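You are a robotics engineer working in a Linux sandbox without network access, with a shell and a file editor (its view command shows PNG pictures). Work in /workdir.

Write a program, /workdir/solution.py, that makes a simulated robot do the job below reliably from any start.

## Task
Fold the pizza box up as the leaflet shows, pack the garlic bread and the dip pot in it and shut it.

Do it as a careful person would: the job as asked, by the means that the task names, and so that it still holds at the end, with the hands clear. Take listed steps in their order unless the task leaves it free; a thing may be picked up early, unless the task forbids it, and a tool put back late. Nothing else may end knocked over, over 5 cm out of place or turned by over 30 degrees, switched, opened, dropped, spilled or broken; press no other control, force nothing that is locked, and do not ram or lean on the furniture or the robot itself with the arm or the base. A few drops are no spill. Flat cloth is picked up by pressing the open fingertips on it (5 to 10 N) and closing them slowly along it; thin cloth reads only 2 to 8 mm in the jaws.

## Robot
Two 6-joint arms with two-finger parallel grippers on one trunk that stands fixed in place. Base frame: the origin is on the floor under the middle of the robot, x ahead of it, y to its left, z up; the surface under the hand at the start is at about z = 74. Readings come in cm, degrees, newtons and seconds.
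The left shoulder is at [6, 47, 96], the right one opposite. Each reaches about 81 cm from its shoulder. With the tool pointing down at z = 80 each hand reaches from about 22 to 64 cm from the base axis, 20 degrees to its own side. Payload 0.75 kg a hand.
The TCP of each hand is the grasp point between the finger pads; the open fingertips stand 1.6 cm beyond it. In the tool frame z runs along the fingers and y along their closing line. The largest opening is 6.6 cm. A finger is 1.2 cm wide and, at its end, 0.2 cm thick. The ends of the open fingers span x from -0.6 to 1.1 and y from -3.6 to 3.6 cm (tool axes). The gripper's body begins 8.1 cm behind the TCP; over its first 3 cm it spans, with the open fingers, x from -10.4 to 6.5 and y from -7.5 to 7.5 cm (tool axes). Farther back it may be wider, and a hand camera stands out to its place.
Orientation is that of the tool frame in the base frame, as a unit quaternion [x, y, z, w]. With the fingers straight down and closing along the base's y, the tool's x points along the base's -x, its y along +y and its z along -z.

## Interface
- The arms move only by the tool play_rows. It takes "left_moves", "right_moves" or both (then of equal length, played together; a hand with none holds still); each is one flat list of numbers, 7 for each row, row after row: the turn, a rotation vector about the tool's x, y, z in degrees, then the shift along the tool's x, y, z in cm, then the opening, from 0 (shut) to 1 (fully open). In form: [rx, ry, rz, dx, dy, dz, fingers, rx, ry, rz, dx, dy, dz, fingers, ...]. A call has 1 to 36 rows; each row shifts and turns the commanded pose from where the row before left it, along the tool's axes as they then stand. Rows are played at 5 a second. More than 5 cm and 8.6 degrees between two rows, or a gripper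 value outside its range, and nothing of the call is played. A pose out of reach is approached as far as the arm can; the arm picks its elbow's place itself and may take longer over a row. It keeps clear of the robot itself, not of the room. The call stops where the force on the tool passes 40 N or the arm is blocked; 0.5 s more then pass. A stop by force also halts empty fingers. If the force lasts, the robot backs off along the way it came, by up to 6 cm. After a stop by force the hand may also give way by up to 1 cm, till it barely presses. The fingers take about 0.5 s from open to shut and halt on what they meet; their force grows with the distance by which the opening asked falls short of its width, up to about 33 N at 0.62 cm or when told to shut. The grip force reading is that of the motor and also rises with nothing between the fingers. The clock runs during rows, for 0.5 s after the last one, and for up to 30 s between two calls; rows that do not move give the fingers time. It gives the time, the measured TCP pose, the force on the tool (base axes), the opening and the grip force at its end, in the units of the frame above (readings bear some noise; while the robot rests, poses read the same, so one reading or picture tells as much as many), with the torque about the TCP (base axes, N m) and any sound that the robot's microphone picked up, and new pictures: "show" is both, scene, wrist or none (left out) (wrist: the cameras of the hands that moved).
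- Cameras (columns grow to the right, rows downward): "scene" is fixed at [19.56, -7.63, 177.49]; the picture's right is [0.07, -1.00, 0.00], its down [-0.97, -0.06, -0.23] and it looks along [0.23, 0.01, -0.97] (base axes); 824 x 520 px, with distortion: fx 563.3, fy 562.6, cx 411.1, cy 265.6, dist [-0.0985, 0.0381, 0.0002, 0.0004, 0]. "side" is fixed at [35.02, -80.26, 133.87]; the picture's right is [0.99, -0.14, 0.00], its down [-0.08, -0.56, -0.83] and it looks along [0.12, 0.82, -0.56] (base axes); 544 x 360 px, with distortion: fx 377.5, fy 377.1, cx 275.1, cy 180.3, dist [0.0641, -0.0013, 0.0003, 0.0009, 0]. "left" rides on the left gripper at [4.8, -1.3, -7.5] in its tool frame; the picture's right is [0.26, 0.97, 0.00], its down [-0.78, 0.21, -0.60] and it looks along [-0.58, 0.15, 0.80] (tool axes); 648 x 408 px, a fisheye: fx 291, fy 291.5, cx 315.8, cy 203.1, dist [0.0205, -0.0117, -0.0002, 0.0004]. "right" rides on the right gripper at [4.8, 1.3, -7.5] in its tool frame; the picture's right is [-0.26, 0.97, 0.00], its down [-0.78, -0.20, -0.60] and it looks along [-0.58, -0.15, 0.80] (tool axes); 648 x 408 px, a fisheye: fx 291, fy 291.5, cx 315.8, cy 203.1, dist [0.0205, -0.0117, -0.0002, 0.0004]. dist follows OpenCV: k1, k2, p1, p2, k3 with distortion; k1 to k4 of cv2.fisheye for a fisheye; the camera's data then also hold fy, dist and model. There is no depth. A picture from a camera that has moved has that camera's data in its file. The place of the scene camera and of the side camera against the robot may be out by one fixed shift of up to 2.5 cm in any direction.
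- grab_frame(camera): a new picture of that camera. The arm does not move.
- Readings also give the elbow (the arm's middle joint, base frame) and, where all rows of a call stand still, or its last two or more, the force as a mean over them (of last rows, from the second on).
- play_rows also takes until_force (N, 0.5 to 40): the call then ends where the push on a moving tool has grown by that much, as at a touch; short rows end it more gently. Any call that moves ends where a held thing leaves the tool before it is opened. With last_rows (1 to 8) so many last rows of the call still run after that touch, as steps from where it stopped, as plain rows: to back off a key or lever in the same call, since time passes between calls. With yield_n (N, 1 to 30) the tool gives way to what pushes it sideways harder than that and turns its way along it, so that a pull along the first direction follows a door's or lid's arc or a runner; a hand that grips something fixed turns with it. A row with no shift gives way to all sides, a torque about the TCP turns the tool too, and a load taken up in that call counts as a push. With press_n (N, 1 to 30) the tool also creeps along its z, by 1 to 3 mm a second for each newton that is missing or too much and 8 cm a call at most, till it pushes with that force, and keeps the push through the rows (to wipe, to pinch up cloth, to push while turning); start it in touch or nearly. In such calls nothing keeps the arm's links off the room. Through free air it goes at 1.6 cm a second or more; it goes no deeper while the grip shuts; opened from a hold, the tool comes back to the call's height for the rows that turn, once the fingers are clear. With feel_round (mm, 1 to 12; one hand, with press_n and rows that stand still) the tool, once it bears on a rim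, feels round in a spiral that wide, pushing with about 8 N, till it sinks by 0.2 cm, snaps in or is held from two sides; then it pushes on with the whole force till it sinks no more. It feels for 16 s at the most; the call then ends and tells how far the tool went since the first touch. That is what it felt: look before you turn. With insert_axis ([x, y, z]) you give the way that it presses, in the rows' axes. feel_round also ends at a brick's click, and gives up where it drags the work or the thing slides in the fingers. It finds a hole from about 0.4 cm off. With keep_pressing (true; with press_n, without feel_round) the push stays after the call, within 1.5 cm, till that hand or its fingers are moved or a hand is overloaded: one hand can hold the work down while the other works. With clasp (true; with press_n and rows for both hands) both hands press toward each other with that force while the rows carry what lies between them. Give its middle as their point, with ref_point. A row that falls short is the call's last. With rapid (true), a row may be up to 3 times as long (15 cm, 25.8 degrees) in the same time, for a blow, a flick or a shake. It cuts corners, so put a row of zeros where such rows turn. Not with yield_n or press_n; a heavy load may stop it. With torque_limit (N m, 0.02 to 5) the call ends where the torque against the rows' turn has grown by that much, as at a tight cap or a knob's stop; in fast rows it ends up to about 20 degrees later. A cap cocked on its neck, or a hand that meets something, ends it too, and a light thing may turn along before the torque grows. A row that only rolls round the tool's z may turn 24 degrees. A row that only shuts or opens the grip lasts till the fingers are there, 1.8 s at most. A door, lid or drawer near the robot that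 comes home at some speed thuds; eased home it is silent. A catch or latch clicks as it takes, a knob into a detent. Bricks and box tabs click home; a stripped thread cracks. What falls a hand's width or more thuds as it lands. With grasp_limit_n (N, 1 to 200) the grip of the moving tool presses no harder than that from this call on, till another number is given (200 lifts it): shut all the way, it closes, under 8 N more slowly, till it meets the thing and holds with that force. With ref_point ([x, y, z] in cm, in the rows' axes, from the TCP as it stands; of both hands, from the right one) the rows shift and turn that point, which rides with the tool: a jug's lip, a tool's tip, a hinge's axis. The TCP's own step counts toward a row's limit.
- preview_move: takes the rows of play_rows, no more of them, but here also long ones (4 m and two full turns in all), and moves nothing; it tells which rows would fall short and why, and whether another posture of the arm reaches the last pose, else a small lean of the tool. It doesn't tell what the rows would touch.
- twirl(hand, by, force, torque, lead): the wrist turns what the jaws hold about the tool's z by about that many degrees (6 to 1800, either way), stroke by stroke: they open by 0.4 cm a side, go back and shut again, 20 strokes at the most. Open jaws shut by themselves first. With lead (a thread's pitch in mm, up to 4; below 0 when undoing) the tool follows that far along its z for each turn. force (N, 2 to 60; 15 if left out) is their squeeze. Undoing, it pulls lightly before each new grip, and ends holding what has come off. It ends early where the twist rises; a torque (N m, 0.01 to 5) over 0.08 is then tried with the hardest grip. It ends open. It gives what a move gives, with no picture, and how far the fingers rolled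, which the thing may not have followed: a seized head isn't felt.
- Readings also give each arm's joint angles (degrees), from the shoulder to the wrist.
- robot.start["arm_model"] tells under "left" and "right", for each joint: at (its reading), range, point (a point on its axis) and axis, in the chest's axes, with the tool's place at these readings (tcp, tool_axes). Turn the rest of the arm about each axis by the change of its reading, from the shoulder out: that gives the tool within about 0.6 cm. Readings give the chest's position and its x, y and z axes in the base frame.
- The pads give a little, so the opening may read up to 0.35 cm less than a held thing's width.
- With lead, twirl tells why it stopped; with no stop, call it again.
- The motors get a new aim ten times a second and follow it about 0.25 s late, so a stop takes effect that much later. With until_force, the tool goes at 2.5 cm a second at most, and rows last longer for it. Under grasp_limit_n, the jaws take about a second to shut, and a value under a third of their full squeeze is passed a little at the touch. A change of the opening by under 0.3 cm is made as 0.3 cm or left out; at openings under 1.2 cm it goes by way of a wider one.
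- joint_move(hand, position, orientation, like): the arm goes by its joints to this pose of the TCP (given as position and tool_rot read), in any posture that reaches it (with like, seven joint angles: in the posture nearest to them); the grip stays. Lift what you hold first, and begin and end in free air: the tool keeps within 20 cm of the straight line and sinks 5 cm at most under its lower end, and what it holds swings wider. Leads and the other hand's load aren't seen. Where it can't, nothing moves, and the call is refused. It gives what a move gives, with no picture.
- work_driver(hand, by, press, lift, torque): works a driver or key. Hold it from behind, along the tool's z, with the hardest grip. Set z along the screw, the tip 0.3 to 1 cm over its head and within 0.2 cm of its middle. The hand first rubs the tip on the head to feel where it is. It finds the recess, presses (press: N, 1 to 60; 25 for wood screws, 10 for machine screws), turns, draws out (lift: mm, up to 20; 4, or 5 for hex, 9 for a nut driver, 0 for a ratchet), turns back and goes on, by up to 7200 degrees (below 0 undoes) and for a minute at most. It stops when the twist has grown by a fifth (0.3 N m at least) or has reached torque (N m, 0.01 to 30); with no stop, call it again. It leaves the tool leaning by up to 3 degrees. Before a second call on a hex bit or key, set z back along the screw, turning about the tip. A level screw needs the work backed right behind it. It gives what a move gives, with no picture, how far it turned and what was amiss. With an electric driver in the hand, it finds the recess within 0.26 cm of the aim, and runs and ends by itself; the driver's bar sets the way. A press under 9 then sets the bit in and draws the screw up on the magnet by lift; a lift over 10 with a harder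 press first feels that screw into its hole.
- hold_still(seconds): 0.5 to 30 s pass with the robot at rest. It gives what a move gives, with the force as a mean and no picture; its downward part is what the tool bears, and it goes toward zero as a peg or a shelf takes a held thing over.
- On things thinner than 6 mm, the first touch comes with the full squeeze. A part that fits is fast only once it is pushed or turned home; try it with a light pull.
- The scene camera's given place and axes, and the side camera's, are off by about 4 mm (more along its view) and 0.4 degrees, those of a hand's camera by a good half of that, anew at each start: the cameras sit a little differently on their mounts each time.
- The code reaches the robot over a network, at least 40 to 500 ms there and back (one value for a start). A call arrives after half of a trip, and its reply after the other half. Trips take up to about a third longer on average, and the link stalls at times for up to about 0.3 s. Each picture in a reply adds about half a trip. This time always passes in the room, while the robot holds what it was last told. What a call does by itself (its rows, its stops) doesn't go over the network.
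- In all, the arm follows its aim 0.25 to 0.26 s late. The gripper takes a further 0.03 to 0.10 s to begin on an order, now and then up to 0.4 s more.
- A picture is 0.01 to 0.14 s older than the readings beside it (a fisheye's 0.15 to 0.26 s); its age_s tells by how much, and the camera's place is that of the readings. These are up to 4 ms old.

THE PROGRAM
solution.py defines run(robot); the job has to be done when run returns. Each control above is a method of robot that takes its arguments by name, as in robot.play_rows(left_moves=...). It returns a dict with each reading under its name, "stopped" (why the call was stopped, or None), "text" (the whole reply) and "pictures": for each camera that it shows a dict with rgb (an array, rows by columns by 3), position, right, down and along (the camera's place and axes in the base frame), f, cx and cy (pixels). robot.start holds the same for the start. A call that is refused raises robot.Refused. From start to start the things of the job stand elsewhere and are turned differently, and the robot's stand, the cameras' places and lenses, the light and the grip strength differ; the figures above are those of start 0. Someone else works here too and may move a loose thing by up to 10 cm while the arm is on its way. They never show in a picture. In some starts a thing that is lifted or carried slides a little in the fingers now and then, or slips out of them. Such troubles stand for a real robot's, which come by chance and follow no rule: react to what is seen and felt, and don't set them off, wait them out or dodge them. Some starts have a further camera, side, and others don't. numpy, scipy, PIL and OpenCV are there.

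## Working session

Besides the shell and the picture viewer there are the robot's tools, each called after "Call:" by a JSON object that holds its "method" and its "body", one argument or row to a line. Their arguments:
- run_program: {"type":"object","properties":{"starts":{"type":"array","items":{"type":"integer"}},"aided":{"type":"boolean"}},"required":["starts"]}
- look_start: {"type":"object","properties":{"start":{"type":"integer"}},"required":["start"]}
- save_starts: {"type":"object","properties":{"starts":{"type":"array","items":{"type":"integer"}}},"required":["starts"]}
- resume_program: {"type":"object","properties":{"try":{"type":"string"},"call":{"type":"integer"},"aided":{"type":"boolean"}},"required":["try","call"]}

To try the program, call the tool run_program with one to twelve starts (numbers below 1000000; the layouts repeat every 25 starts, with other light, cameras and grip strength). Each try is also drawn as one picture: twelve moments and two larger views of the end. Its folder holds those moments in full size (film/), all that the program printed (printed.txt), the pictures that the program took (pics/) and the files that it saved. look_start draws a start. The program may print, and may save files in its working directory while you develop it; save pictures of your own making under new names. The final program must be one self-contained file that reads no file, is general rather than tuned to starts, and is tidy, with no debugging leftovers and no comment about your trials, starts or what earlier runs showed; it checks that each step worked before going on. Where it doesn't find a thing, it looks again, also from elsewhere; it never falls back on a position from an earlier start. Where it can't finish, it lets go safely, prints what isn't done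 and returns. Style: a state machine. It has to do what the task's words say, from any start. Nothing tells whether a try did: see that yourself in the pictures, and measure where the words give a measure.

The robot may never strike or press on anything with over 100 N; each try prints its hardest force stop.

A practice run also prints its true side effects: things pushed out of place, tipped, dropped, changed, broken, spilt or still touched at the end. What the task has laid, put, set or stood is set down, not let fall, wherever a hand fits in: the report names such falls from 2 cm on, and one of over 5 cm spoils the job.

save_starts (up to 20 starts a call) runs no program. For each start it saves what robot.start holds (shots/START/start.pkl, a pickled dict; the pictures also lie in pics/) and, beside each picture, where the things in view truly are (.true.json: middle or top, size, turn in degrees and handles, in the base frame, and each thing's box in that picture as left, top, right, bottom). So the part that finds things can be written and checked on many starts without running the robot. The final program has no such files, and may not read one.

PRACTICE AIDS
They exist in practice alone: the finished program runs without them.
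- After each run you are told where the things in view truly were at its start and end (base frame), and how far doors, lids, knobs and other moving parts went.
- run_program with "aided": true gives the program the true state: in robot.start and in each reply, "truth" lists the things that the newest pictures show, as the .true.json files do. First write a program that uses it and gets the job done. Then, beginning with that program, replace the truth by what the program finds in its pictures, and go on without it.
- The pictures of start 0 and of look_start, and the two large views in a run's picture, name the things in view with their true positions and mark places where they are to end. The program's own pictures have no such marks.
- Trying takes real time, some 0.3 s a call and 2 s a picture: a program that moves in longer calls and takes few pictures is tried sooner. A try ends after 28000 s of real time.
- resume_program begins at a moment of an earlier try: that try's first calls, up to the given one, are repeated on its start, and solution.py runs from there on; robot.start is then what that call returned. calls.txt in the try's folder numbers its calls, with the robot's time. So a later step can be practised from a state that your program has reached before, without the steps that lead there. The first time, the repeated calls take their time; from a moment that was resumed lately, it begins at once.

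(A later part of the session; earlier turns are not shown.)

View /workdir/runs/135_start121/film.png

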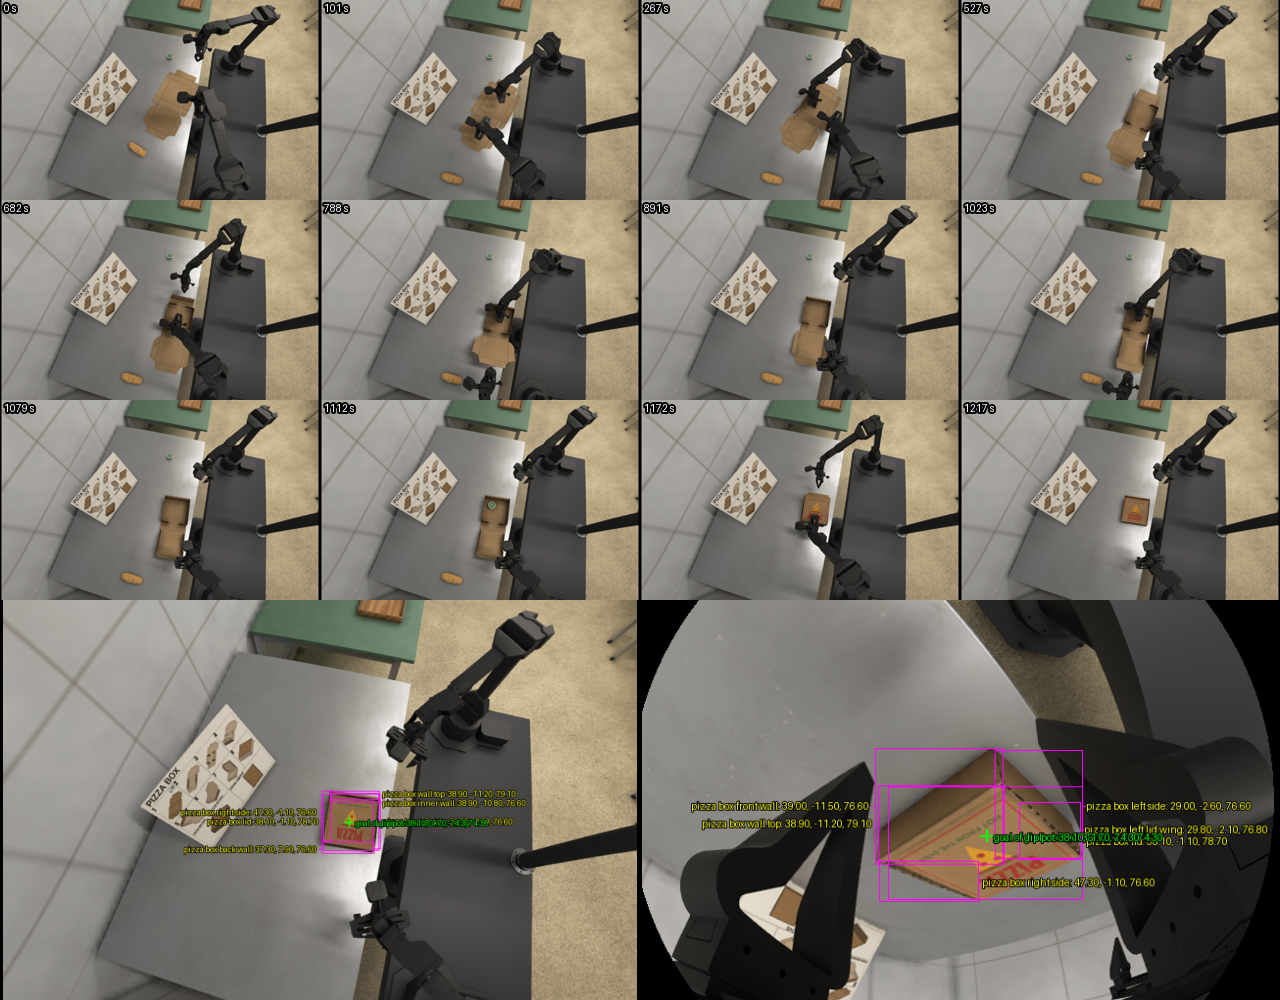

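View /workdir/runs/135_start133/film.png

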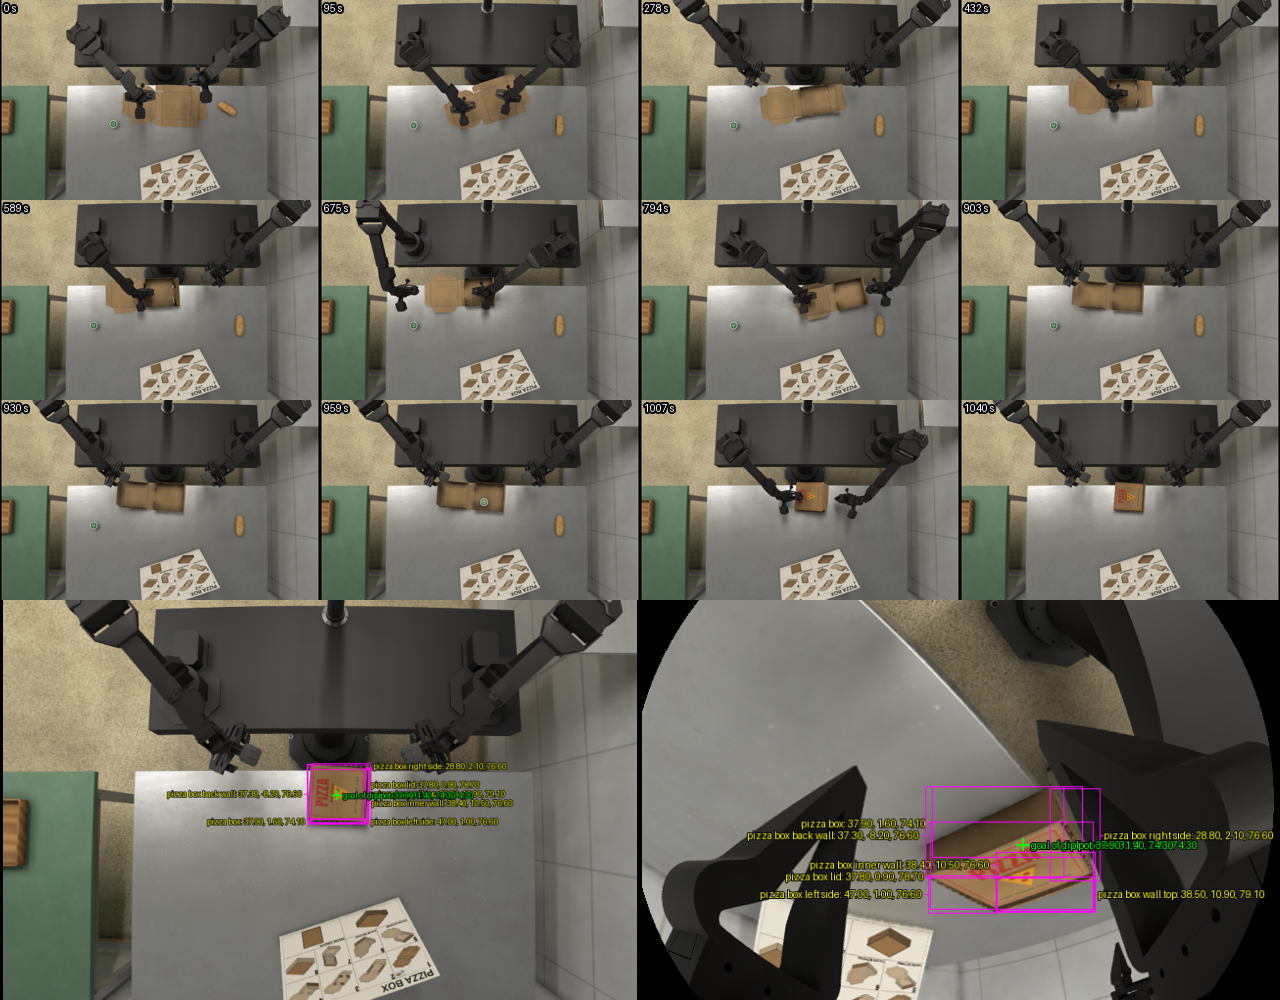

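Call:
{"method": "run_program", "body": {
  "starts": [127,128,132,138,126,130,131,134]
}}

```text
start 127: the program ran to its end; ended at 1061 s after 638 calls; force stops 2, the hardest at 40 N; side effects: none; picture: runs/136_start127/film.png
truly, at the start (base frame, cm): pizza box middle [45.0, 5.6, 74.1], turned 171.0 degrees; garlic bread middle [62.2, 31.6, 75.2], turned -174.0 degrees; pizza box inside top [45.0, 5.4, 74.3], turned 171.0 degrees; dip pot middle [26.2, -38.0, 75.1], turned 29.0 degrees; pizza box right lid wing middle [30.9, -16.6, 74.1], turned to 0.0 degrees (shut 90.0, open 0.0); pizza box right back ear middle [31.8, -4.6, 74.1], turned to 0.0 degrees (shut 90.0, open 0.0); pizza box lid middle [41.5, -17.9, 74.1], turned to 0.0 degrees (shut 90.0, open 0.0); pizza box back wall middle [43.2, -6.4, 74.1], turned to -0.0 degrees (shut 90.0, open 0.0); pizza box right side middle [33.5, 7.3, 74.1], turned to 0.0 degrees (shut 90.0, open 0.0); pizza box lid flap middle [39.8, -28.9, 74.1], turned to 0.0 degrees (shut 90.0, open 0.0); pizza box left lid wing middle [51.9, -19.8, 74.1], turned to 0.0 degrees (shut 90.0, open 0.0); pizza box left back ear middle [54.7, -8.1, 74.1], turned to 0.0 degrees (shut 90.0, open 0.0)
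truly, at the end (base frame, cm): pizza box inside top [38.6, 1.4, 74.3], turned 177.0 degrees; pizza box wall top middle [39.2, 10.9, 79.0], turned to 94.8 degrees (shut 90.0, open 0.0); pizza box front wall middle [39.2, 11.2, 76.6], turned to 89.5 degrees (shut 90.0, open 0.0); pizza box inner wall middle [39.2, 10.5, 76.6], turned to 84.4 degrees (shut 90.0, open 0.0); pizza box lid flap middle [39.1, 10.1, 76.4], turned to 85.1 degrees (shut 90.0, open 0.0); pizza box right side middle [29.6, 2.1, 76.6], turned to 91.0 degrees (shut 90.0, open 0.0); pizza box back wall middle [38.1, -8.2, 76.6], turned to 87.6 degrees (shut 90.0, open 0.0); pizza box right lid wing middle [30.3, 1.6, 76.8], turned to 101.2 degrees (shut 90.0, open 0.0); pizza box lid middle [38.6, 0.9, 78.7], turned to 94.5 degrees (shut 90.0, open 0.0); pizza box left side middle [47.8, 1.0, 76.6], turned to 90.8 degrees (shut 90.0, open 0.0)
truly, parts that move: pizza box right lid wing turns from 90 (shut) to 0 (open) degrees: 0 at the start, 0 to 172 on the way, 101.2 at the end; pizza box right back ear turns from 90 (shut) to 0 (open) degrees: 0 at the start, -34.8 to 149.1 on the way, 89.5 at the end; pizza box lid turns from 90 (shut) to 0 (open) degrees: 0 at the start, -0.5 to 94.5 on the way, 94.5 at the end; pizza box back wall turns from 90 (shut) to 0 (open) degrees: -0 at the start, -1.4 to 90.5 on the way, 87.6 at the end; pizza box right side turns from 90 (shut) to 0 (open) degrees: 0 at the start, 0 to 149.2 on the way, 91 at the end; pizza box lid flap turns from 90 (shut) to 0 (open) degrees: 0 at the start, 0 to 109.1 on the way, 85.1 at the end; pizza box left lid wing turns from 90 (shut) to 0 (open) degrees: 0 at the start, 0 to 172 on the way, 101.6 at the end; pizza box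 left back ear turns from 90 (shut) to 0 (open) degrees: 0 at the start, -33 to 150.1 on the way, 90 at the end
The box is folded, packed and shut.

start 128: the program ran to its end; ended at 1033 s after 695 calls; force stops 3, the hardest at 50 N; side effects: none; picture: runs/136_start128/film.png
truly, at the start (base frame, cm): pizza box middle [41.4, -5.5, 74.1], turned 18.0 degrees; garlic bread middle [49.4, 32.9, 75.2], turned -74.0 degrees; pizza box inside top [41.3, -5.3, 74.3], turned 18.0 degrees; dip pot middle [39.4, -34.3, 75.1], turned -29.0 degrees; pizza box lid middle [34.1, 17.1, 74.1], turned to 0.0 degrees (shut 90.0, open 0.0); pizza box back wall middle [37.7, 6.1, 74.1], turned to -0.0 degrees (shut 90.0, open 0.0); pizza box left lid wing middle [23.9, 14.2, 74.1], turned to 0.0 degrees (shut 90.0, open 0.0); pizza box left back ear middle [26.6, 2.5, 74.1], turned to 0.0 degrees (shut 90.0, open 0.0); pizza box right lid wing middle [44.1, 20.7, 74.1], turned to 0.0 degrees (shut 90.0, open 0.0); pizza box right back ear middle [48.7, 9.6, 74.1], turned to 0.0 degrees (shut 90.0, open 0.0); pizza box lid flap middle [30.7, 27.7, 74.1], turned to 0.0 degrees (shut 90.0, open 0.0); pizza box left side middle [30.3, -9.0, 74.1], turned to 0.0 degrees (shut 90.0, open 0.0); pizza box left front ear middle [34.1, -20.7, 74.1], turned to -0.0 degrees (shut 90.0, open 0.0); pizza box front wall middle [45.1, -17.0, 74.1], turned to -0.0 degrees (shut 90.0, open 0.0); pizza box right side middle [52.4, -1.9, 74.1], turned to 0.0 degrees (shut 90.0, open 0.0); pizza box wall top middle [45.9, -19.7, 74.1], turned to -0.0 degrees (shut 90.0, open 0.0)
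truly, at the end (base frame, cm): pizza box middle [38.7, -1.9, 74.1], turned 3.0 degrees; pizza box inside top [38.7, -1.8, 74.3], turned 3.0 degrees; pizza box wall top middle [39.2, -11.3, 79.1], turned to 89.3 degrees (shut 90.0, open 0.0); pizza box front wall middle [39.2, -11.6, 76.6], turned to 89.4 degrees (shut 90.0, open 0.0); pizza box inner wall middle [39.2, -10.9, 76.6], turned to 89.9 degrees (shut 90.0, open 0.0); pizza box left side middle [29.5, -2.5, 76.6], turned to 89.5 degrees (shut 90.0, open 0.0); pizza box left lid wing middle [30.3, -2.1, 76.8], turned to 101.0 degrees (shut 90.0, open 0.0); pizza box back wall middle [38.1, 7.8, 76.6], turned to 88.2 degrees (shut 90.0, open 0.0); pizza box lid middle [38.6, -1.3, 78.7], turned to 93.9 degrees (shut 90.0, open 0.0); pizza box right side middle [47.8, -1.4, 76.6], turned to 89.5 degrees (shut 90.0, open 0.0)
truly, parts that move: pizza box lid turns from 90 (shut) to 0 (open) degrees: 0 at the start, -0.8 to 93.9 on the way, 93.9 at the end; pizza box back wall turns from 90 (shut) to 0 (open) degrees: -0 at the start, -1.7 to 90.5 on the way, 88.2 at the end; pizza box left lid wing turns from 90 (shut) to 0 (open) degrees: 0 at the start, 0 to 172 on the way, 101 at the end; pizza box left back ear turns from 90 (shut) to 0 (open) degrees: 0 at the start, -40.5 to 151.4 on the way, 90.3 at the end; pizza box right lid wing turns from 90 (shut) to 0 (open) degrees: 0 at the start, 0 to 172 on the way, 101.5 at the end; pizza box right back ear turns from 90 (shut) to 0 (open) degrees: 0 at the start, -31.2 to 151.5 on the way, 90.1 at the end; pizza box lid flap turns from 90 (shut) to 0 (open) degrees: 0 at the start, 0 to 119.5 on the way, 86 at the end; pizza box left side turns from 90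 (shut) to 0 (open) degrees: 0 at the start, 0 to 149.7 on the way, 89.5 at the end
The box is folded, packed and shut.

start 132: the program ran to its end; ended at 1041 s after 665 calls; force stops 0; side effects: none; picture: runs/136_start132/film.png
truly, at the start (base frame, cm): pizza box middle [50.1, -0.7, 74.1], turned -10.0 degrees; garlic bread middle [36.9, 37.7, 75.2], turned -162.0 degrees; pizza box inside top [50.2, -0.6, 74.3], turned -10.0 degrees; dip pot middle [56.1, -30.3, 75.1], turned -161.0 degrees; pizza box left back ear middle [40.9, 13.2, 74.1], turned to 0.0 degrees (shut 90.0, open 0.0); pizza box left side middle [38.7, 1.4, 74.1], turned to 0.0 degrees (shut 90.0, open 0.0); pizza box left lid wing middle [44.0, 24.8, 74.1], turned to 0.0 degrees (shut 90.0, open 0.0); pizza box back wall middle [52.3, 11.2, 74.1], turned to -0.0 degrees (shut 90.0, open 0.0); pizza box lid middle [54.4, 22.6, 74.1], turned to 0.0 degrees (shut 90.0, open 0.0); pizza box left front ear middle [36.5, -10.7, 74.1], turned to -0.0 degrees (shut 90.0, open 0.0); pizza box lid flap middle [56.4, 33.6, 74.1], turned to 0.0 degrees (shut 90.0, open 0.0); pizza box front wall middle [47.9, -12.7, 74.1], turned to -0.0 degrees (shut 90.0, open 0.0); pizza box right back ear middle [63.7, 9.0, 74.1], turned to 0.0 degrees (shut 90.0, open 0.0); pizza box right lid wing middle [64.9, 21.0, 74.1], turned to 0.0 degrees (shut 90.0, open 0.0); pizza box wall top middle [47.4, -15.4, 74.1], turned to -0.0 degrees (shut 90.0, open 0.0); pizza box right side middle [61.6, -2.8, 74.1], turned to 0.0 degrees (shut 90.0, open 0.0)
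truly, at the end (base frame, cm): pizza box middle [38.2, -1.9, 74.1], turned 4.0 degrees; pizza box inside top [38.1, -1.7, 74.3], turned 4.0 degrees; pizza box wall top middle [38.8, -11.2, 79.1], turned to 89.5 degrees (shut 90.0, open 0.0); pizza box front wall middle [38.8, -11.6, 76.6], turned to 89.4 degrees (shut 90.0, open 0.0); pizza box inner wall middle [38.8, -10.9, 76.6], turned to 89.7 degrees (shut 90.0, open 0.0); pizza box lid flap middle [38.8, -10.4, 76.4], turned to 85.3 degrees (shut 90.0, open 0.0); pizza box left side middle [29.0, -2.6, 76.6], turned to 89.8 degrees (shut 90.0, open 0.0); pizza box back wall middle [37.5, 7.8, 76.6], turned to 87.6 degrees (shut 90.0, open 0.0); pizza box left lid wing middle [29.8, -2.1, 76.8], turned to 101.0 degrees (shut 90.0, open 0.0); pizza box lid middle [38.1, -1.2, 78.7], turned to 94.4 degrees (shut 90.0, open 0.0); pizza box right side middle [47.3, -1.3, 76.6], turned to 90.0 degrees (shut 90.0, open 0.0)
truly, parts that move: pizza box left back ear turns from 90 (shut) to 0 (open) degrees: 0 at the start, -27.9 to 151.7 on the way, 90.1 at the end; pizza box left side turns from 90 (shut) to 0 (open) degrees: 0 at the start, 0 to 147.4 on the way, 89.8 at the end; pizza box left lid wing turns from 90 (shut) to 0 (open) degrees: 0 at the start, 0 to 172 on the way, 101 at the end; pizza box back wall turns from 90 (shut) to 0 (open) degrees: -0 at the start, -0.8 to 90.5 on the way, 87.6 at the end; pizza box lid turns from 90 (shut) to 0 (open) degrees: 0 at the start, 0 to 94.5 on the way, 94.4 at the end; pizza box left front ear turns from 90 (shut) to 0 (open) degrees: -0 at the start, -30.6 to 147.2 on the way, 89.6 at the end; pizza box lid flap turns from 90 (shut) to 0 (open) degrees: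 0 at the start, 0 to 105.9 on the way, 85.3 at the end; pizza box front wall turns from 90 (shut) to 0 (open) degrees: -0 at the start, -0 to 90.6 on the way, 89.4 at the end
The box is folded, packed and shut.

start 138: the program ran to its end; ended at 1159 s after 645 calls; force stops 0; side effects: none; picture: runs/136_start138/film.png
truly, at the start (base frame, cm): pizza box middle [40.4, -11.9, 74.1], turned 42.0 degrees; garlic bread middle [50.4, 32.1, 75.2], turned -12.0 degrees; pizza box inside top [40.3, -11.8, 74.3], turned 42.0 degrees; dip pot middle [24.2, -30.6, 75.1], turned 35.0 degrees; pizza box left side middle [31.8, -19.7, 74.1], turned to 0.0 degrees (shut 90.0, open 0.0); pizza box left front ear middle [40.1, -28.8, 74.1], turned to -0.0 degrees (shut 90.0, open 0.0); pizza box right back ear middle [40.9, 4.8, 74.1], turned to 0.0 degrees (shut 90.0, open 0.0); pizza box right lid wing middle [32.1, 13.0, 74.1], turned to 0.0 degrees (shut 90.0, open 0.0); pizza box back wall middle [32.3, -3.0, 74.1], turned to -0.0 degrees (shut 90.0, open 0.0); pizza box front wall middle [48.6, -20.9, 74.1], turned to -0.0 degrees (shut 90.0, open 0.0); pizza box lid middle [24.5, 5.6, 74.1], turned to 0.0 degrees (shut 90.0, open 0.0); pizza box wall top middle [50.4, -23.0, 74.1], turned to -0.0 degrees (shut 90.0, open 0.0); pizza box left back ear middle [23.7, -10.8, 74.1], turned to 0.0 degrees (shut 90.0, open 0.0); pizza box inner wall middle [52.3, -25.0, 74.1], turned to 0.0 degrees (shut 90.0, open 0.0); pizza box right side middle [49.0, -4.1, 74.1], turned to 0.0 degrees (shut 90.0, open 0.0); pizza box lid flap middle [17.0, 13.9, 74.1], turned to 0.0 degrees (shut 90.0, open 0.0)
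truly, at the end (base frame, cm): pizza box middle [37.5, -0.5, 74.1], turned 4.0 degrees; pizza box inside top [37.5, -0.4, 74.3], turned 4.0 degrees; pizza box wall top middle [38.1, -9.9, 79.0], turned to 92.6 degrees (shut 90.0, open 0.0); pizza box front wall middle [38.1, -10.2, 76.6], turned to 89.5 degrees (shut 90.0, open 0.0); pizza box inner wall middle [38.1, -9.6, 76.6], turned to 87.9 degrees (shut 90.0, open 0.0); pizza box lid flap middle [38.1, -9.1, 76.4], turned to 83.7 degrees (shut 90.0, open 0.0); pizza box back wall middle [36.8, 9.2, 76.6], turned to 87.6 degrees (shut 90.0, open 0.0); pizza box left side middle [28.3, -1.2, 76.6], turned to 89.6 degrees (shut 90.0, open 0.0); pizza box left lid wing middle [29.1, -0.7, 76.8], turned to 100.2 degrees (shut 90.0, open 0.0); pizza box lid middle [37.4, 0.2, 78.7], turned to 94.5 degrees (shut 90.0, open 0.0); pizza box right side middle [46.6, 0.1, 76.6], turned to 89.6 degrees (shut 90.0, open 0.0)
truly, parts that move: pizza box left side turns from 90 (shut) to 0 (open) degrees: 0 at the start, 0 to 143.7 on the way, 89.6 at the end; pizza box left front ear turns from 90 (shut) to 0 (open) degrees: -0 at the start, -20.9 to 146.3 on the way, 89.6 at the end; pizza box right back ear turns from 90 (shut) to 0 (open) degrees: 0 at the start, -70.2 to 149 on the way, 90 at the end; pizza box right lid wing turns from 90 (shut) to 0 (open) degrees: 0 at the start, 0 to 172 on the way, 101.9 at the end; pizza box back wall turns from 90 (shut) to 0 (open) degrees: -0 at the start, -2 to 90.5 on the way, 87.6 at the end; pizza box front wall turns from 90 (shut) to 0 (open) degrees: -0 at the start, -0 to 90.7 on the way, 89.5 at the end; pizza box lid turns from 90 (shut) to 0 (open) degrees: 0 at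 the start, -1 to 94.5 on the way, 94.5 at the end; pizza box wall top turns from 90 (shut) to 0 (open) degrees: -0 at the start, -0.4 to 117.5 on the way, 92.6 at the end
The box is folded, packed and shut.

start 126: the program ran to its end; ended at 1068 s after 660 calls; force stops 0; side effects: none; picture: runs/136_start126/film.png
truly, at the start (base frame, cm): pizza box middle [38.6, -1.4, 74.1], turned 7.0 degrees; garlic bread middle [56.6, 39.3, 75.2], turned 115.0 degrees; pizza box inside top [38.5, -1.2, 74.3], turned 7.0 degrees; dip pot middle [41.4, -38.5, 75.1], turned 73.0 degrees; pizza box back wall middle [37.0, 10.6, 74.1], turned to -0.0 degrees (shut 90.0, open 0.0); pizza box lid middle [35.5, 22.1, 74.1], turned to 0.0 degrees (shut 90.0, open 0.0); pizza box right back ear middle [48.5, 12.1, 74.1], turned to 0.0 degrees (shut 90.0, open 0.0); pizza box right lid wing middle [46.0, 23.8, 74.1], turned to 0.0 degrees (shut 90.0, open 0.0); pizza box left back ear middle [25.5, 9.0, 74.1], turned to 0.0 degrees (shut 90.0, open 0.0); pizza box left lid wing middle [24.9, 21.1, 74.1], turned to 0.0 degrees (shut 90.0, open 0.0); pizza box left front ear middle [28.7, -15.1, 74.1], turned to -0.0 degrees (shut 90.0, open 0.0); pizza box front wall middle [40.1, -13.4, 74.1], turned to -0.0 degrees (shut 90.0, open 0.0); pizza box wall top middle [40.5, -16.2, 74.1], turned to -0.0 degrees (shut 90.0, open 0.0); pizza box right side middle [50.1, 0.1, 74.1], turned to 0.0 degrees (shut 90.0, open 0.0); pizza box inner wall middle [40.9, -18.9, 74.1], turned to 0.0 degrees (shut 90.0, open 0.0); pizza box lid flap middle [34.0, 33.2, 74.1], turned to 0.0 degrees (shut 90.0, open 0.0)
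truly, at the end (base frame, cm): pizza box middle [38.2, -1.6, 74.1], turned 2.0 degrees; pizza box inside top [38.2, -1.5, 74.3], turned 2.0 degrees; pizza box wall top middle [38.5, -11.0, 79.0], turned to 92.7 degrees (shut 90.0, open 0.0); pizza box front wall middle [38.5, -11.3, 76.6], turned to 89.5 degrees (shut 90.0, open 0.0); pizza box inner wall middle [38.5, -10.7, 76.6], turned to 87.9 degrees (shut 90.0, open 0.0); pizza box lid flap middle [38.5, -10.2, 76.4], turned to 83.8 degrees (shut 90.0, open 0.0); pizza box left side middle [29.0, -2.0, 76.6], turned to 89.6 degrees (shut 90.0, open 0.0); pizza box back wall middle [37.8, 8.1, 76.6], turned to 87.7 degrees (shut 90.0, open 0.0); pizza box left lid wing middle [29.8, -1.5, 76.8], turned to 101.3 degrees (shut 90.0, open 0.0); pizza box lid middle [38.1, -0.9, 78.7], turned to 94.4 degrees (shut 90.0, open 0.0); pizza box right side middle [47.3, -1.3, 76.6], turned to 89.6 degrees (shut 90.0, open 0.0)
truly, parts that move: pizza box back wall turns from 90 (shut) to 0 (open) degrees: -0 at the start, -1.7 to 90.5 on the way, 87.7 at the end; pizza box lid turns from 90 (shut) to 0 (open) degrees: 0 at the start, -0.7 to 94.4 on the way, 94.4 at the end; pizza box right back ear turns from 90 (shut) to 0 (open) degrees: 0 at the start, -47.6 to 149.2 on the way, 90 at the end; pizza box right lid wing turns from 90 (shut) to 0 (open) degrees: 0 at the start, 0 to 172 on the way, 101.9 at the end; pizza box left back ear turns from 90 (shut) to 0 (open) degrees: 0 at the start, -33 to 150.6 on the way, 89.4 at the end; pizza box left lid wing turns from 90 (shut) to 0 (open) degrees: 0 at the start, 0 to 172 on the way, 101.3 at the end; pizza box left front ear turns from 90 (shut) to 0 (open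) degrees: -0 at the start, -34.3 to 146 on the way, 89.6 at the end; pizza box front wall turns from 90 (shut) to 0 (open) degrees: -0 at the start, -0.2 to 90.7 on the way, 89.5 at the end
The box is folded, packed and shut.

start 130: the program ran to its end; ended at 1310 s after 726 calls; force stops 0; side effects: none; picture: runs/136_start130/film.png
truly, at the start (base frame, cm): pizza box middle [42.5, -5.0, 74.1], turned 6.0 degrees; garlic bread middle [26.4, 41.8, 75.2], turned -103.0 degrees; pizza box inside top [42.5, -4.9, 74.3], turned 6.0 degrees; dip pot middle [34.5, -33.7, 75.1], turned 76.0 degrees; pizza box lid middle [40.1, 18.6, 74.1], turned to 0.0 degrees (shut 90.0, open 0.0); pizza box left side middle [31.0, -6.2, 74.1], turned to 0.0 degrees (shut 90.0, open 0.0); pizza box left front ear middle [32.3, -18.4, 74.1], turned to -0.0 degrees (shut 90.0, open 0.0); pizza box left lid wing middle [29.5, 17.8, 74.1], turned to 0.0 degrees (shut 90.0, open 0.0); pizza box lid flap middle [39.0, 29.7, 74.1], turned to 0.0 degrees (shut 90.0, open 0.0); pizza box front wall middle [43.8, -17.1, 74.1], turned to -0.0 degrees (shut 90.0, open 0.0); pizza box back wall middle [41.3, 7.0, 74.1], turned to -0.0 degrees (shut 90.0, open 0.0); pizza box right lid wing middle [50.6, 20.0, 74.1], turned to 0.0 degrees (shut 90.0, open 0.0); pizza box wall top middle [44.1, -19.9, 74.1], turned to -0.0 degrees (shut 90.0, open 0.0); pizza box left back ear middle [29.8, 5.8, 74.1], turned to 0.0 degrees (shut 90.0, open 0.0); pizza box inner wall middle [44.4, -22.6, 74.1], turned to 0.0 degrees (shut 90.0, open 0.0); pizza box right back ear middle [52.8, 8.2, 74.1], turned to 0.0 degrees (shut 90.0, open 0.0)
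truly, at the end (base frame, cm): pizza box inside top [38.1, -2.1, 74.3], turned 4.0 degrees; pizza box wall top middle [38.6, -11.6, 79.0], turned to 93.8 degrees (shut 90.0, open 0.0); pizza box front wall middle [38.7, -11.9, 76.6], turned to 89.4 degrees (shut 90.0, open 0.0); pizza box inner wall middle [38.6, -11.2, 76.6], turned to 85.4 degrees (shut 90.0, open 0.0); pizza box lid flap middle [38.6, -10.8, 76.4], turned to 85.3 degrees (shut 90.0, open 0.0); pizza box left side middle [28.9, -2.8, 76.6], turned to 89.6 degrees (shut 90.0, open 0.0); pizza box left lid wing middle [29.7, -2.3, 76.8], turned to 99.3 degrees (shut 90.0, open 0.0); pizza box back wall middle [37.5, 7.5, 76.6], turned to 87.6 degrees (shut 90.0, open 0.0); pizza box lid middle [38.0, -1.6, 78.7], turned to 94.4 degrees (shut 90.0, open 0.0); pizza box right lid wing middle [46.3, -1.3, 76.8], turned to 101.6 degrees (shut 90.0, open 0.0); pizza box right side middle [47.2, -1.7, 76.6], turned to 90.4 degrees (shut 90.0, open 0.0)
truly, parts that move: pizza box lid turns from 90 (shut) to 0 (open) degrees: 0 at the start, -0.9 to 94.5 on the way, 94.4 at the end; pizza box left side turns from 90 (shut) to 0 (open) degrees: 0 at the start, 0 to 148.5 on the way, 89.6 at the end; pizza box left front ear turns from 90 (shut) to 0 (open) degrees: -0 at the start, -35.9 to 145.7 on the way, 89.6 at the end; pizza box left lid wing turns from 90 (shut) to 0 (open) degrees: 0 at the start, 0 to 168.6 on the way, 99.3 at the end; pizza box lid flap turns from 90 (shut) to 0 (open) degrees: 0 at the start, 0 to 109.3 on the way, 85.3 at the end; pizza box front wall turns from 90 (shut) to 0 (open) degrees: -0 at the start, -0 to 90.7 on the way, 89.4 at the end; pizza box back wall turns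 from 90 (shut) to 0 (open) degrees: -0 at the start, -1.9 to 90.5 on the way, 87.6 at the end; pizza box right lid wing turns from 90 (shut) to 0 (open) degrees: 0 at the start, 0 to 172 on the way, 101.6 at the end
The box is folded, packed and shut.

start 131: the program ran to its end; ended at 1021 s after 661 calls; force stops 0; side effects: none; picture: runs/136_start131/film.png
truly, at the start (base frame, cm): pizza box middle [43.7, 0.7, 74.1], turned 6.0 degrees; garlic bread middle [54.4, 47.5, 75.2], turned 93.0 degrees; pizza box inside top [43.7, 0.8, 74.3], turned 6.0 degrees; dip pot middle [60.4, -33.3, 75.1], turned -86.0 degrees; pizza box back wall middle [42.4, 12.7, 74.1], turned to -0.0 degrees (shut 90.0, open 0.0); pizza box lid middle [41.2, 24.2, 74.1], turned to 0.0 degrees (shut 90.0, open 0.0); pizza box left back ear middle [30.9, 11.4, 74.1], turned to 0.0 degrees (shut 90.0, open 0.0); pizza box left lid wing middle [30.6, 23.4, 74.1], turned to 0.0 degrees (shut 90.0, open 0.0); pizza box left front ear middle [33.5, -12.8, 74.1], turned to -0.0 degrees (shut 90.0, open 0.0); pizza box right lid wing middle [51.7, 25.7, 74.1], turned to 0.0 degrees (shut 90.0, open 0.0); pizza box right back ear middle [54.0, 13.9, 74.1], turned to 0.0 degrees (shut 90.0, open 0.0); pizza box lid flap middle [40.0, 35.3, 74.1], turned to 0.0 degrees (shut 90.0, open 0.0); pizza box left side middle [32.2, -0.6, 74.1], turned to 0.0 degrees (shut 90.0, open 0.0); pizza box front wall middle [45.0, -11.4, 74.1], turned to -0.0 degrees (shut 90.0, open 0.0); pizza box wall top middle [45.3, -14.2, 74.1], turned to -0.0 degrees (shut 90.0, open 0.0); pizza box inner wall middle [45.6, -16.9, 74.1], turned to 0.0 degrees (shut 90.0, open 0.0)
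truly, at the end (base frame, cm): pizza box middle [37.8, -2.3, 74.1], turned 5.0 degrees; pizza box inside top [37.8, -2.1, 74.3], turned 5.0 degrees; pizza box wall top middle [38.6, -11.6, 79.1], turned to 89.7 degrees (shut 90.0, open 0.0); pizza box front wall middle [38.6, -11.9, 76.6], turned to 89.4 degrees (shut 90.0, open 0.0); pizza box inner wall middle [38.5, -11.2, 76.6], turned to 89.5 degrees (shut 90.0, open 0.0); pizza box left side middle [28.6, -3.1, 76.6], turned to 89.6 degrees (shut 90.0, open 0.0); pizza box left lid wing middle [29.4, -2.6, 76.8], turned to 98.8 degrees (shut 90.0, open 0.0); pizza box back wall middle [36.9, 7.4, 76.6], turned to 88.0 degrees (shut 90.0, open 0.0); pizza box lid middle [37.7, -1.6, 78.7], turned to 94.1 degrees (shut 90.0, open 0.0); pizza box right lid wing middle [46.1, -1.2, 76.8], turned to 100.2 degrees (shut 90.0, open 0.0); pizza box right side middle [46.9, -1.5, 76.6], turned to 89.6 degrees (shut 90.0, open 0.0)
truly, parts that move: pizza box back wall turns from 90 (shut) to 0 (open) degrees: -0 at the start, -2.3 to 90.5 on the way, 88 at the end; pizza box lid turns from 90 (shut) to 0 (open) degrees: 0 at the start, -1.2 to 94.1 on the way, 94.1 at the end; pizza box left back ear turns from 90 (shut) to 0 (open) degrees: 0 at the start, -25.5 to 155.5 on the way, 89.7 at the end; pizza box left lid wing turns from 90 (shut) to 0 (open) degrees: 0 at the start, 0 to 167 on the way, 98.8 at the end; pizza box left front ear turns from 90 (shut) to 0 (open) degrees: -0 at the start, -25.6 to 144.3 on the way, 89.6 at the end; pizza box right lid wing turns from 90 (shut) to 0 (open) degrees: 0 at the start, 0 to 171.7 on the way, 100.2 at the end; pizza box right back ear turns from 90 (shut) to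 0 (open) degrees: 0 at the start, -41.4 to 148.6 on the way, 90.1 at the end; pizza box lid flap turns from 90 (shut) to 0 (open) degrees: 0 at the start, 0 to 119.4 on the way, 85.7 at the end
The box is folded, packed and shut.

start 134: the program ran to its end; ended at 1383 s after 818 calls; force stops 0; side effects: none; picture: runs/136_start134/film.png
truly, at the start (base frame, cm): pizza box middle [42.1, -0.1, 74.1], turned 7.0 degrees; garlic bread middle [64.8, 45.7, 75.2], turned 167.0 degrees; pizza box inside top [42.1, 0.0, 74.3], turned 7.0 degrees; dip pot middle [50.8, -39.4, 75.1], turned 18.0 degrees; pizza box left back ear middle [29.1, 10.4, 74.1], turned to 0.0 degrees (shut 90.0, open 0.0); pizza box left side middle [30.6, -1.6, 74.1], turned to 0.0 degrees (shut 90.0, open 0.0); pizza box left front ear middle [32.1, -13.7, 74.1], turned to -0.0 degrees (shut 90.0, open 0.0); pizza box left lid wing middle [28.6, 22.4, 74.1], turned to 0.0 degrees (shut 90.0, open 0.0); pizza box back wall middle [40.6, 11.9, 74.1], turned to -0.0 degrees (shut 90.0, open 0.0); pizza box front wall middle [43.6, -12.2, 74.1], turned to -0.0 degrees (shut 90.0, open 0.0); pizza box lid middle [39.2, 23.4, 74.1], turned to 0.0 degrees (shut 90.0, open 0.0); pizza box wall top middle [44.0, -14.9, 74.1], turned to -0.0 degrees (shut 90.0, open 0.0); pizza box inner wall middle [44.3, -17.7, 74.1], turned to 0.0 degrees (shut 90.0, open 0.0); pizza box right back ear middle [52.1, 13.3, 74.1], turned to 0.0 degrees (shut 90.0, open 0.0); pizza box lid flap middle [37.8, 34.5, 74.1], turned to 0.0 degrees (shut 90.0, open 0.0); pizza box right lid wing middle [49.7, 25.0, 74.1], turned to 0.0 degrees (shut 90.0, open 0.0)
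truly, at the end (base frame, cm): pizza box middle [34.0, 0.8, 74.1], turned -1.0 degrees; garlic bread middle [64.8, 45.7, 75.2], turned 167.0 degrees; pizza box inside top [34.0, 1.0, 74.3], turned -1.0 degrees; dip pot middle [56.9, -48.9, 75.1], turned 18.0 degrees; pizza box left lid wing middle [26.1, 24.1, 78.8], turned to 101.8 degrees (shut 90.0, open 0.0); pizza box lid flap middle [34.6, 34.9, 80.0], turned to 1.0 degrees (shut 90.0, open 0.0); pizza box lid middle [34.4, 24.2, 76.9], turned to 14.4 degrees (shut 90.0, open 0.0); pizza box right lid wing middle [42.7, 23.8, 78.8], turned to 101.8 degrees (shut 90.0, open 0.0); pizza box wall top middle [33.8, -8.6, 79.1], turned to 89.1 degrees (shut 90.0, open 0.0); pizza box front wall middle [33.8, -8.9, 76.6], turned to 89.4 degrees (shut 90.0, open 0.0); pizza box inner wall middle [33.8, -8.2, 76.6], turned to 90.0 degrees (shut 90.0, open 0.0); pizza box left back ear middle [27.7, 10.3, 76.6], turned to 88.2 degrees (shut 90.0, open 0.0); pizza box back wall middle [34.2, 12.9, 74.2], turned to 1.8 degrees (shut 90.0, open 0.0); pizza box right back ear middle [40.6, 10.4, 76.6], turned to 82.2 degrees (shut 90.0, open 0.0); pizza box left side middle [24.8, 1.0, 76.6], turned to 90.1 degrees (shut 90.0, open 0.0); pizza box right side middle [43.1, 0.6, 76.6], turned to 89.1 degrees (shut 90.0, open 0.0)
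truly, parts that move: pizza box left back ear turns from 90 (shut) to 0 (open) degrees: 0 at the start, -34.9 to 150.2 on the way, 88.2 at the end; pizza box left side turns from 90 (shut) to 0 (open) degrees: 0 at the start, 0 to 149.3 on the way, 90.1 at the end; pizza box left front ear turns from 90 (shut) to 0 (open) degrees: -0 at the start, -39.1 to 146.1 on the way, 89.6 at the end; pizza box left lid wing turns from 90 (shut) to 0 (open) degrees: 0 at the start, 0 to 172 on the way, 101.8 at the end; pizza box back wall turns from 90 (shut) to 0 (open) degrees: -0 at the start, -0.3 to 7.1 on the way, 1.8 at the end; pizza box front wall turns from 90 (shut) to 0 (open) degrees: -0 at the start, -0 to 90.7 on the way, 89.4 at the end; pizza box lid turns from 90 (shut) to 0 (open) degrees: 0 at the start, 0 to 23.1 on the way, 14.4 at the end; pizza box wall top turns from 90 (shut) to 0 (open) degrees: -0 at the start, -0 to 117.5 on the way, 89.1 at the end
Setback in locking the front wall: the front wall does not come up.
Setback in raising the back wall: the back wall does not come up.
Setback in turning the wings in: a pose is out of reach.
Setback in raising the back wall: the back wall does not come up.
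Setback in raising the back wall: the back wall does not come up.
Setback in raising the back wall: the back wall does not come up.
Setback in raising the back wall: the back wall does not come up.
Setback in raising the back wall: the back wall does not come up.
Not done: raising the back wall; turning the wings in; creasing the wings; turning the flap in; packing the garlic bread and the dip pot; shutting the lid.
```

```bash
cd /workdir
ls runs/136_start134/film; cat runs/136_start134/printed.txt; ls runs/136_start134/pics | wc -l; ls runs/136_start134/pics | tail -150 | grep png | tr '\n' ' '
```

```text
00_0s.png
01_145s.png
02_497s.png
03_676s.png
04_874s.png
05_996s.png
06_1123s.png
07_1193s.png
08_1238s.png
09_1284s.png
10_1350s.png
11_1383s.png
Setback in locking the front wall: the front wall does not come up.
Setback in raising the back wall: the back wall does not come up.
Setback in turning the wings in: a pose is out of reach.
Setback in raising the back wall: the back wall does not come up.
Setback in raising the back wall: the back wall does not come up.
Setback in raising the back wall: the back wall does not come up.
Setback in raising the back wall: the back wall does not come up.
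Setback in raising the back wall: the back wall does not come up.
Not done: raising the back wall; turning the wings in; creasing the wings; turning the flap in; packing the garlic bread and the dip pot; shutting the lid.
704
716_side.png 717_left.png 718_right.png 723_scene.png 724_side.png 725_left.png 726_right.png 728_scene.png 729_side.png 730_left.png 731_right.png 737_scene.png 738_side.png 739_left.png 740_right.png 744_scene.png 745_side.png 746_left.png 747_right.png 752_scene.png 753_side.png 754_left.png 755_right.png 757_scene.png 758_side.png 759_left.png 760_right.png 766_scene.png 767_side.png 768_left.png 769_right.png 773_scene.png 774_side.png 775_left.png 776_right.png 781_scene.png 782_side.png 783_left.png 784_right.png 786_scene.png 787_side.png 788_left.png 789_right.png 795_scene.png 796_side.png 797_left.png 798_right.png 802_scene.png 803_side.png 804_left.png 805_right.png 810_scene.png 811_side.png 812_left.png 813_right.png 815_scene.png 816_side.png 817_left.png 818_right.png 824_scene.png 825_side.png 826_left.png 827_right.png 831_scene.png 832_side.png 833_left.png 834_right.png 839_scene.png 840_side.png 841_left.png 842_right.png 844_scene.png 845_side.png 846_left.png 847_right.png 
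```

View /workdir/runs/136_start134/film.png

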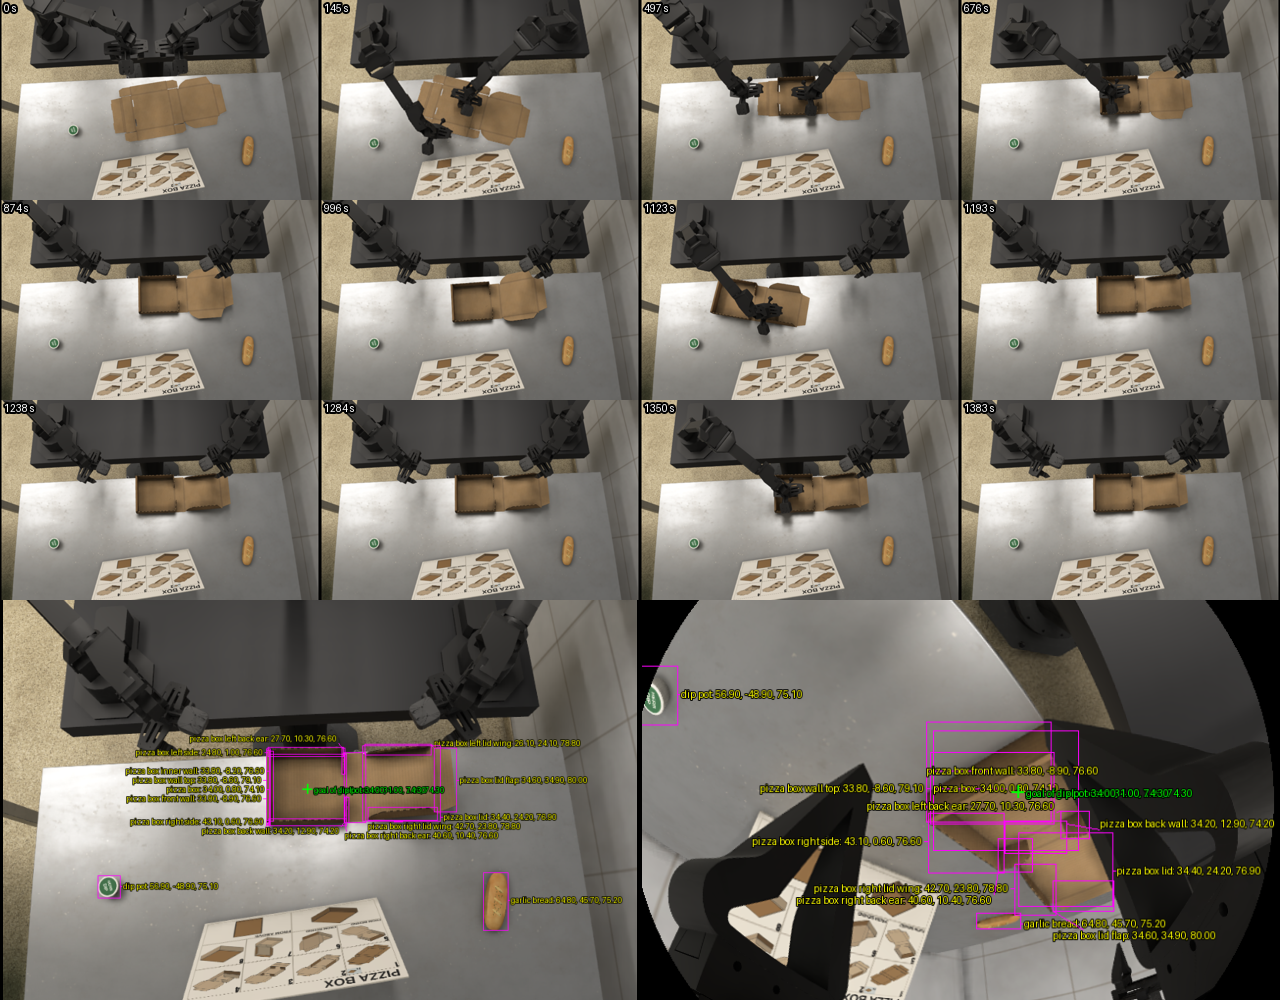

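```bash
cd /workdir; cat mk.sh; ls dev; cat sh.sh
```

```text
#!/bin/bash
# usage: mk.sh 'python code of run()'
cd /workdir; cat src/[a-g]_*.py dev/aid.py > solution.py; echo "$1" >> solution.py; python3 -m py_compile solution.py
a3.py
a4.py
a5.py
aid.py
al.py
clear.py
e1.py
e2.py
e3.py
e4.py
e5.py
e6.py
exp_meet.py
exp_pry.py
exp_tuck.py
f0.py
f1.py
fit0.py
g0.py
g1.py
g2.py
g3.py
g4.py
h0.py
h1.py
lib.py
r.py
t0.py
tools.py
x1.py
x10.py
x11.py
x12.py
x13.py
x14.py
x15.py
x16.py
x17.py
x18.py
x2.py
x3.py
x4.py
x5.py
x6.py
x7.py
x8.py
x9.py
y1.py
y2.py
y3.py
y4.py
y5.py
y6.py
y7.py
y8.py
y9.py
#!/bin/bash
# sh.sh RUN FROM TO : lines of detail.txt between two calls, without the idle ones
awk -v a=$2 -v b=$3 '{n=($1+0>0)?$1+0:(($2+0>0)?$2+0:$3+0)} n>=a && n<=b' /workdir/runs/$1*/detail.txt | grep -v -E '^[0-9]+ [a-z_]+  @|^CKPT' | sed -e 's/\[ */[/g; s/  */ /g; s/\. / /g; s/\.\]/]/g; s/-0 /0 /g' | cut -c1-170
```

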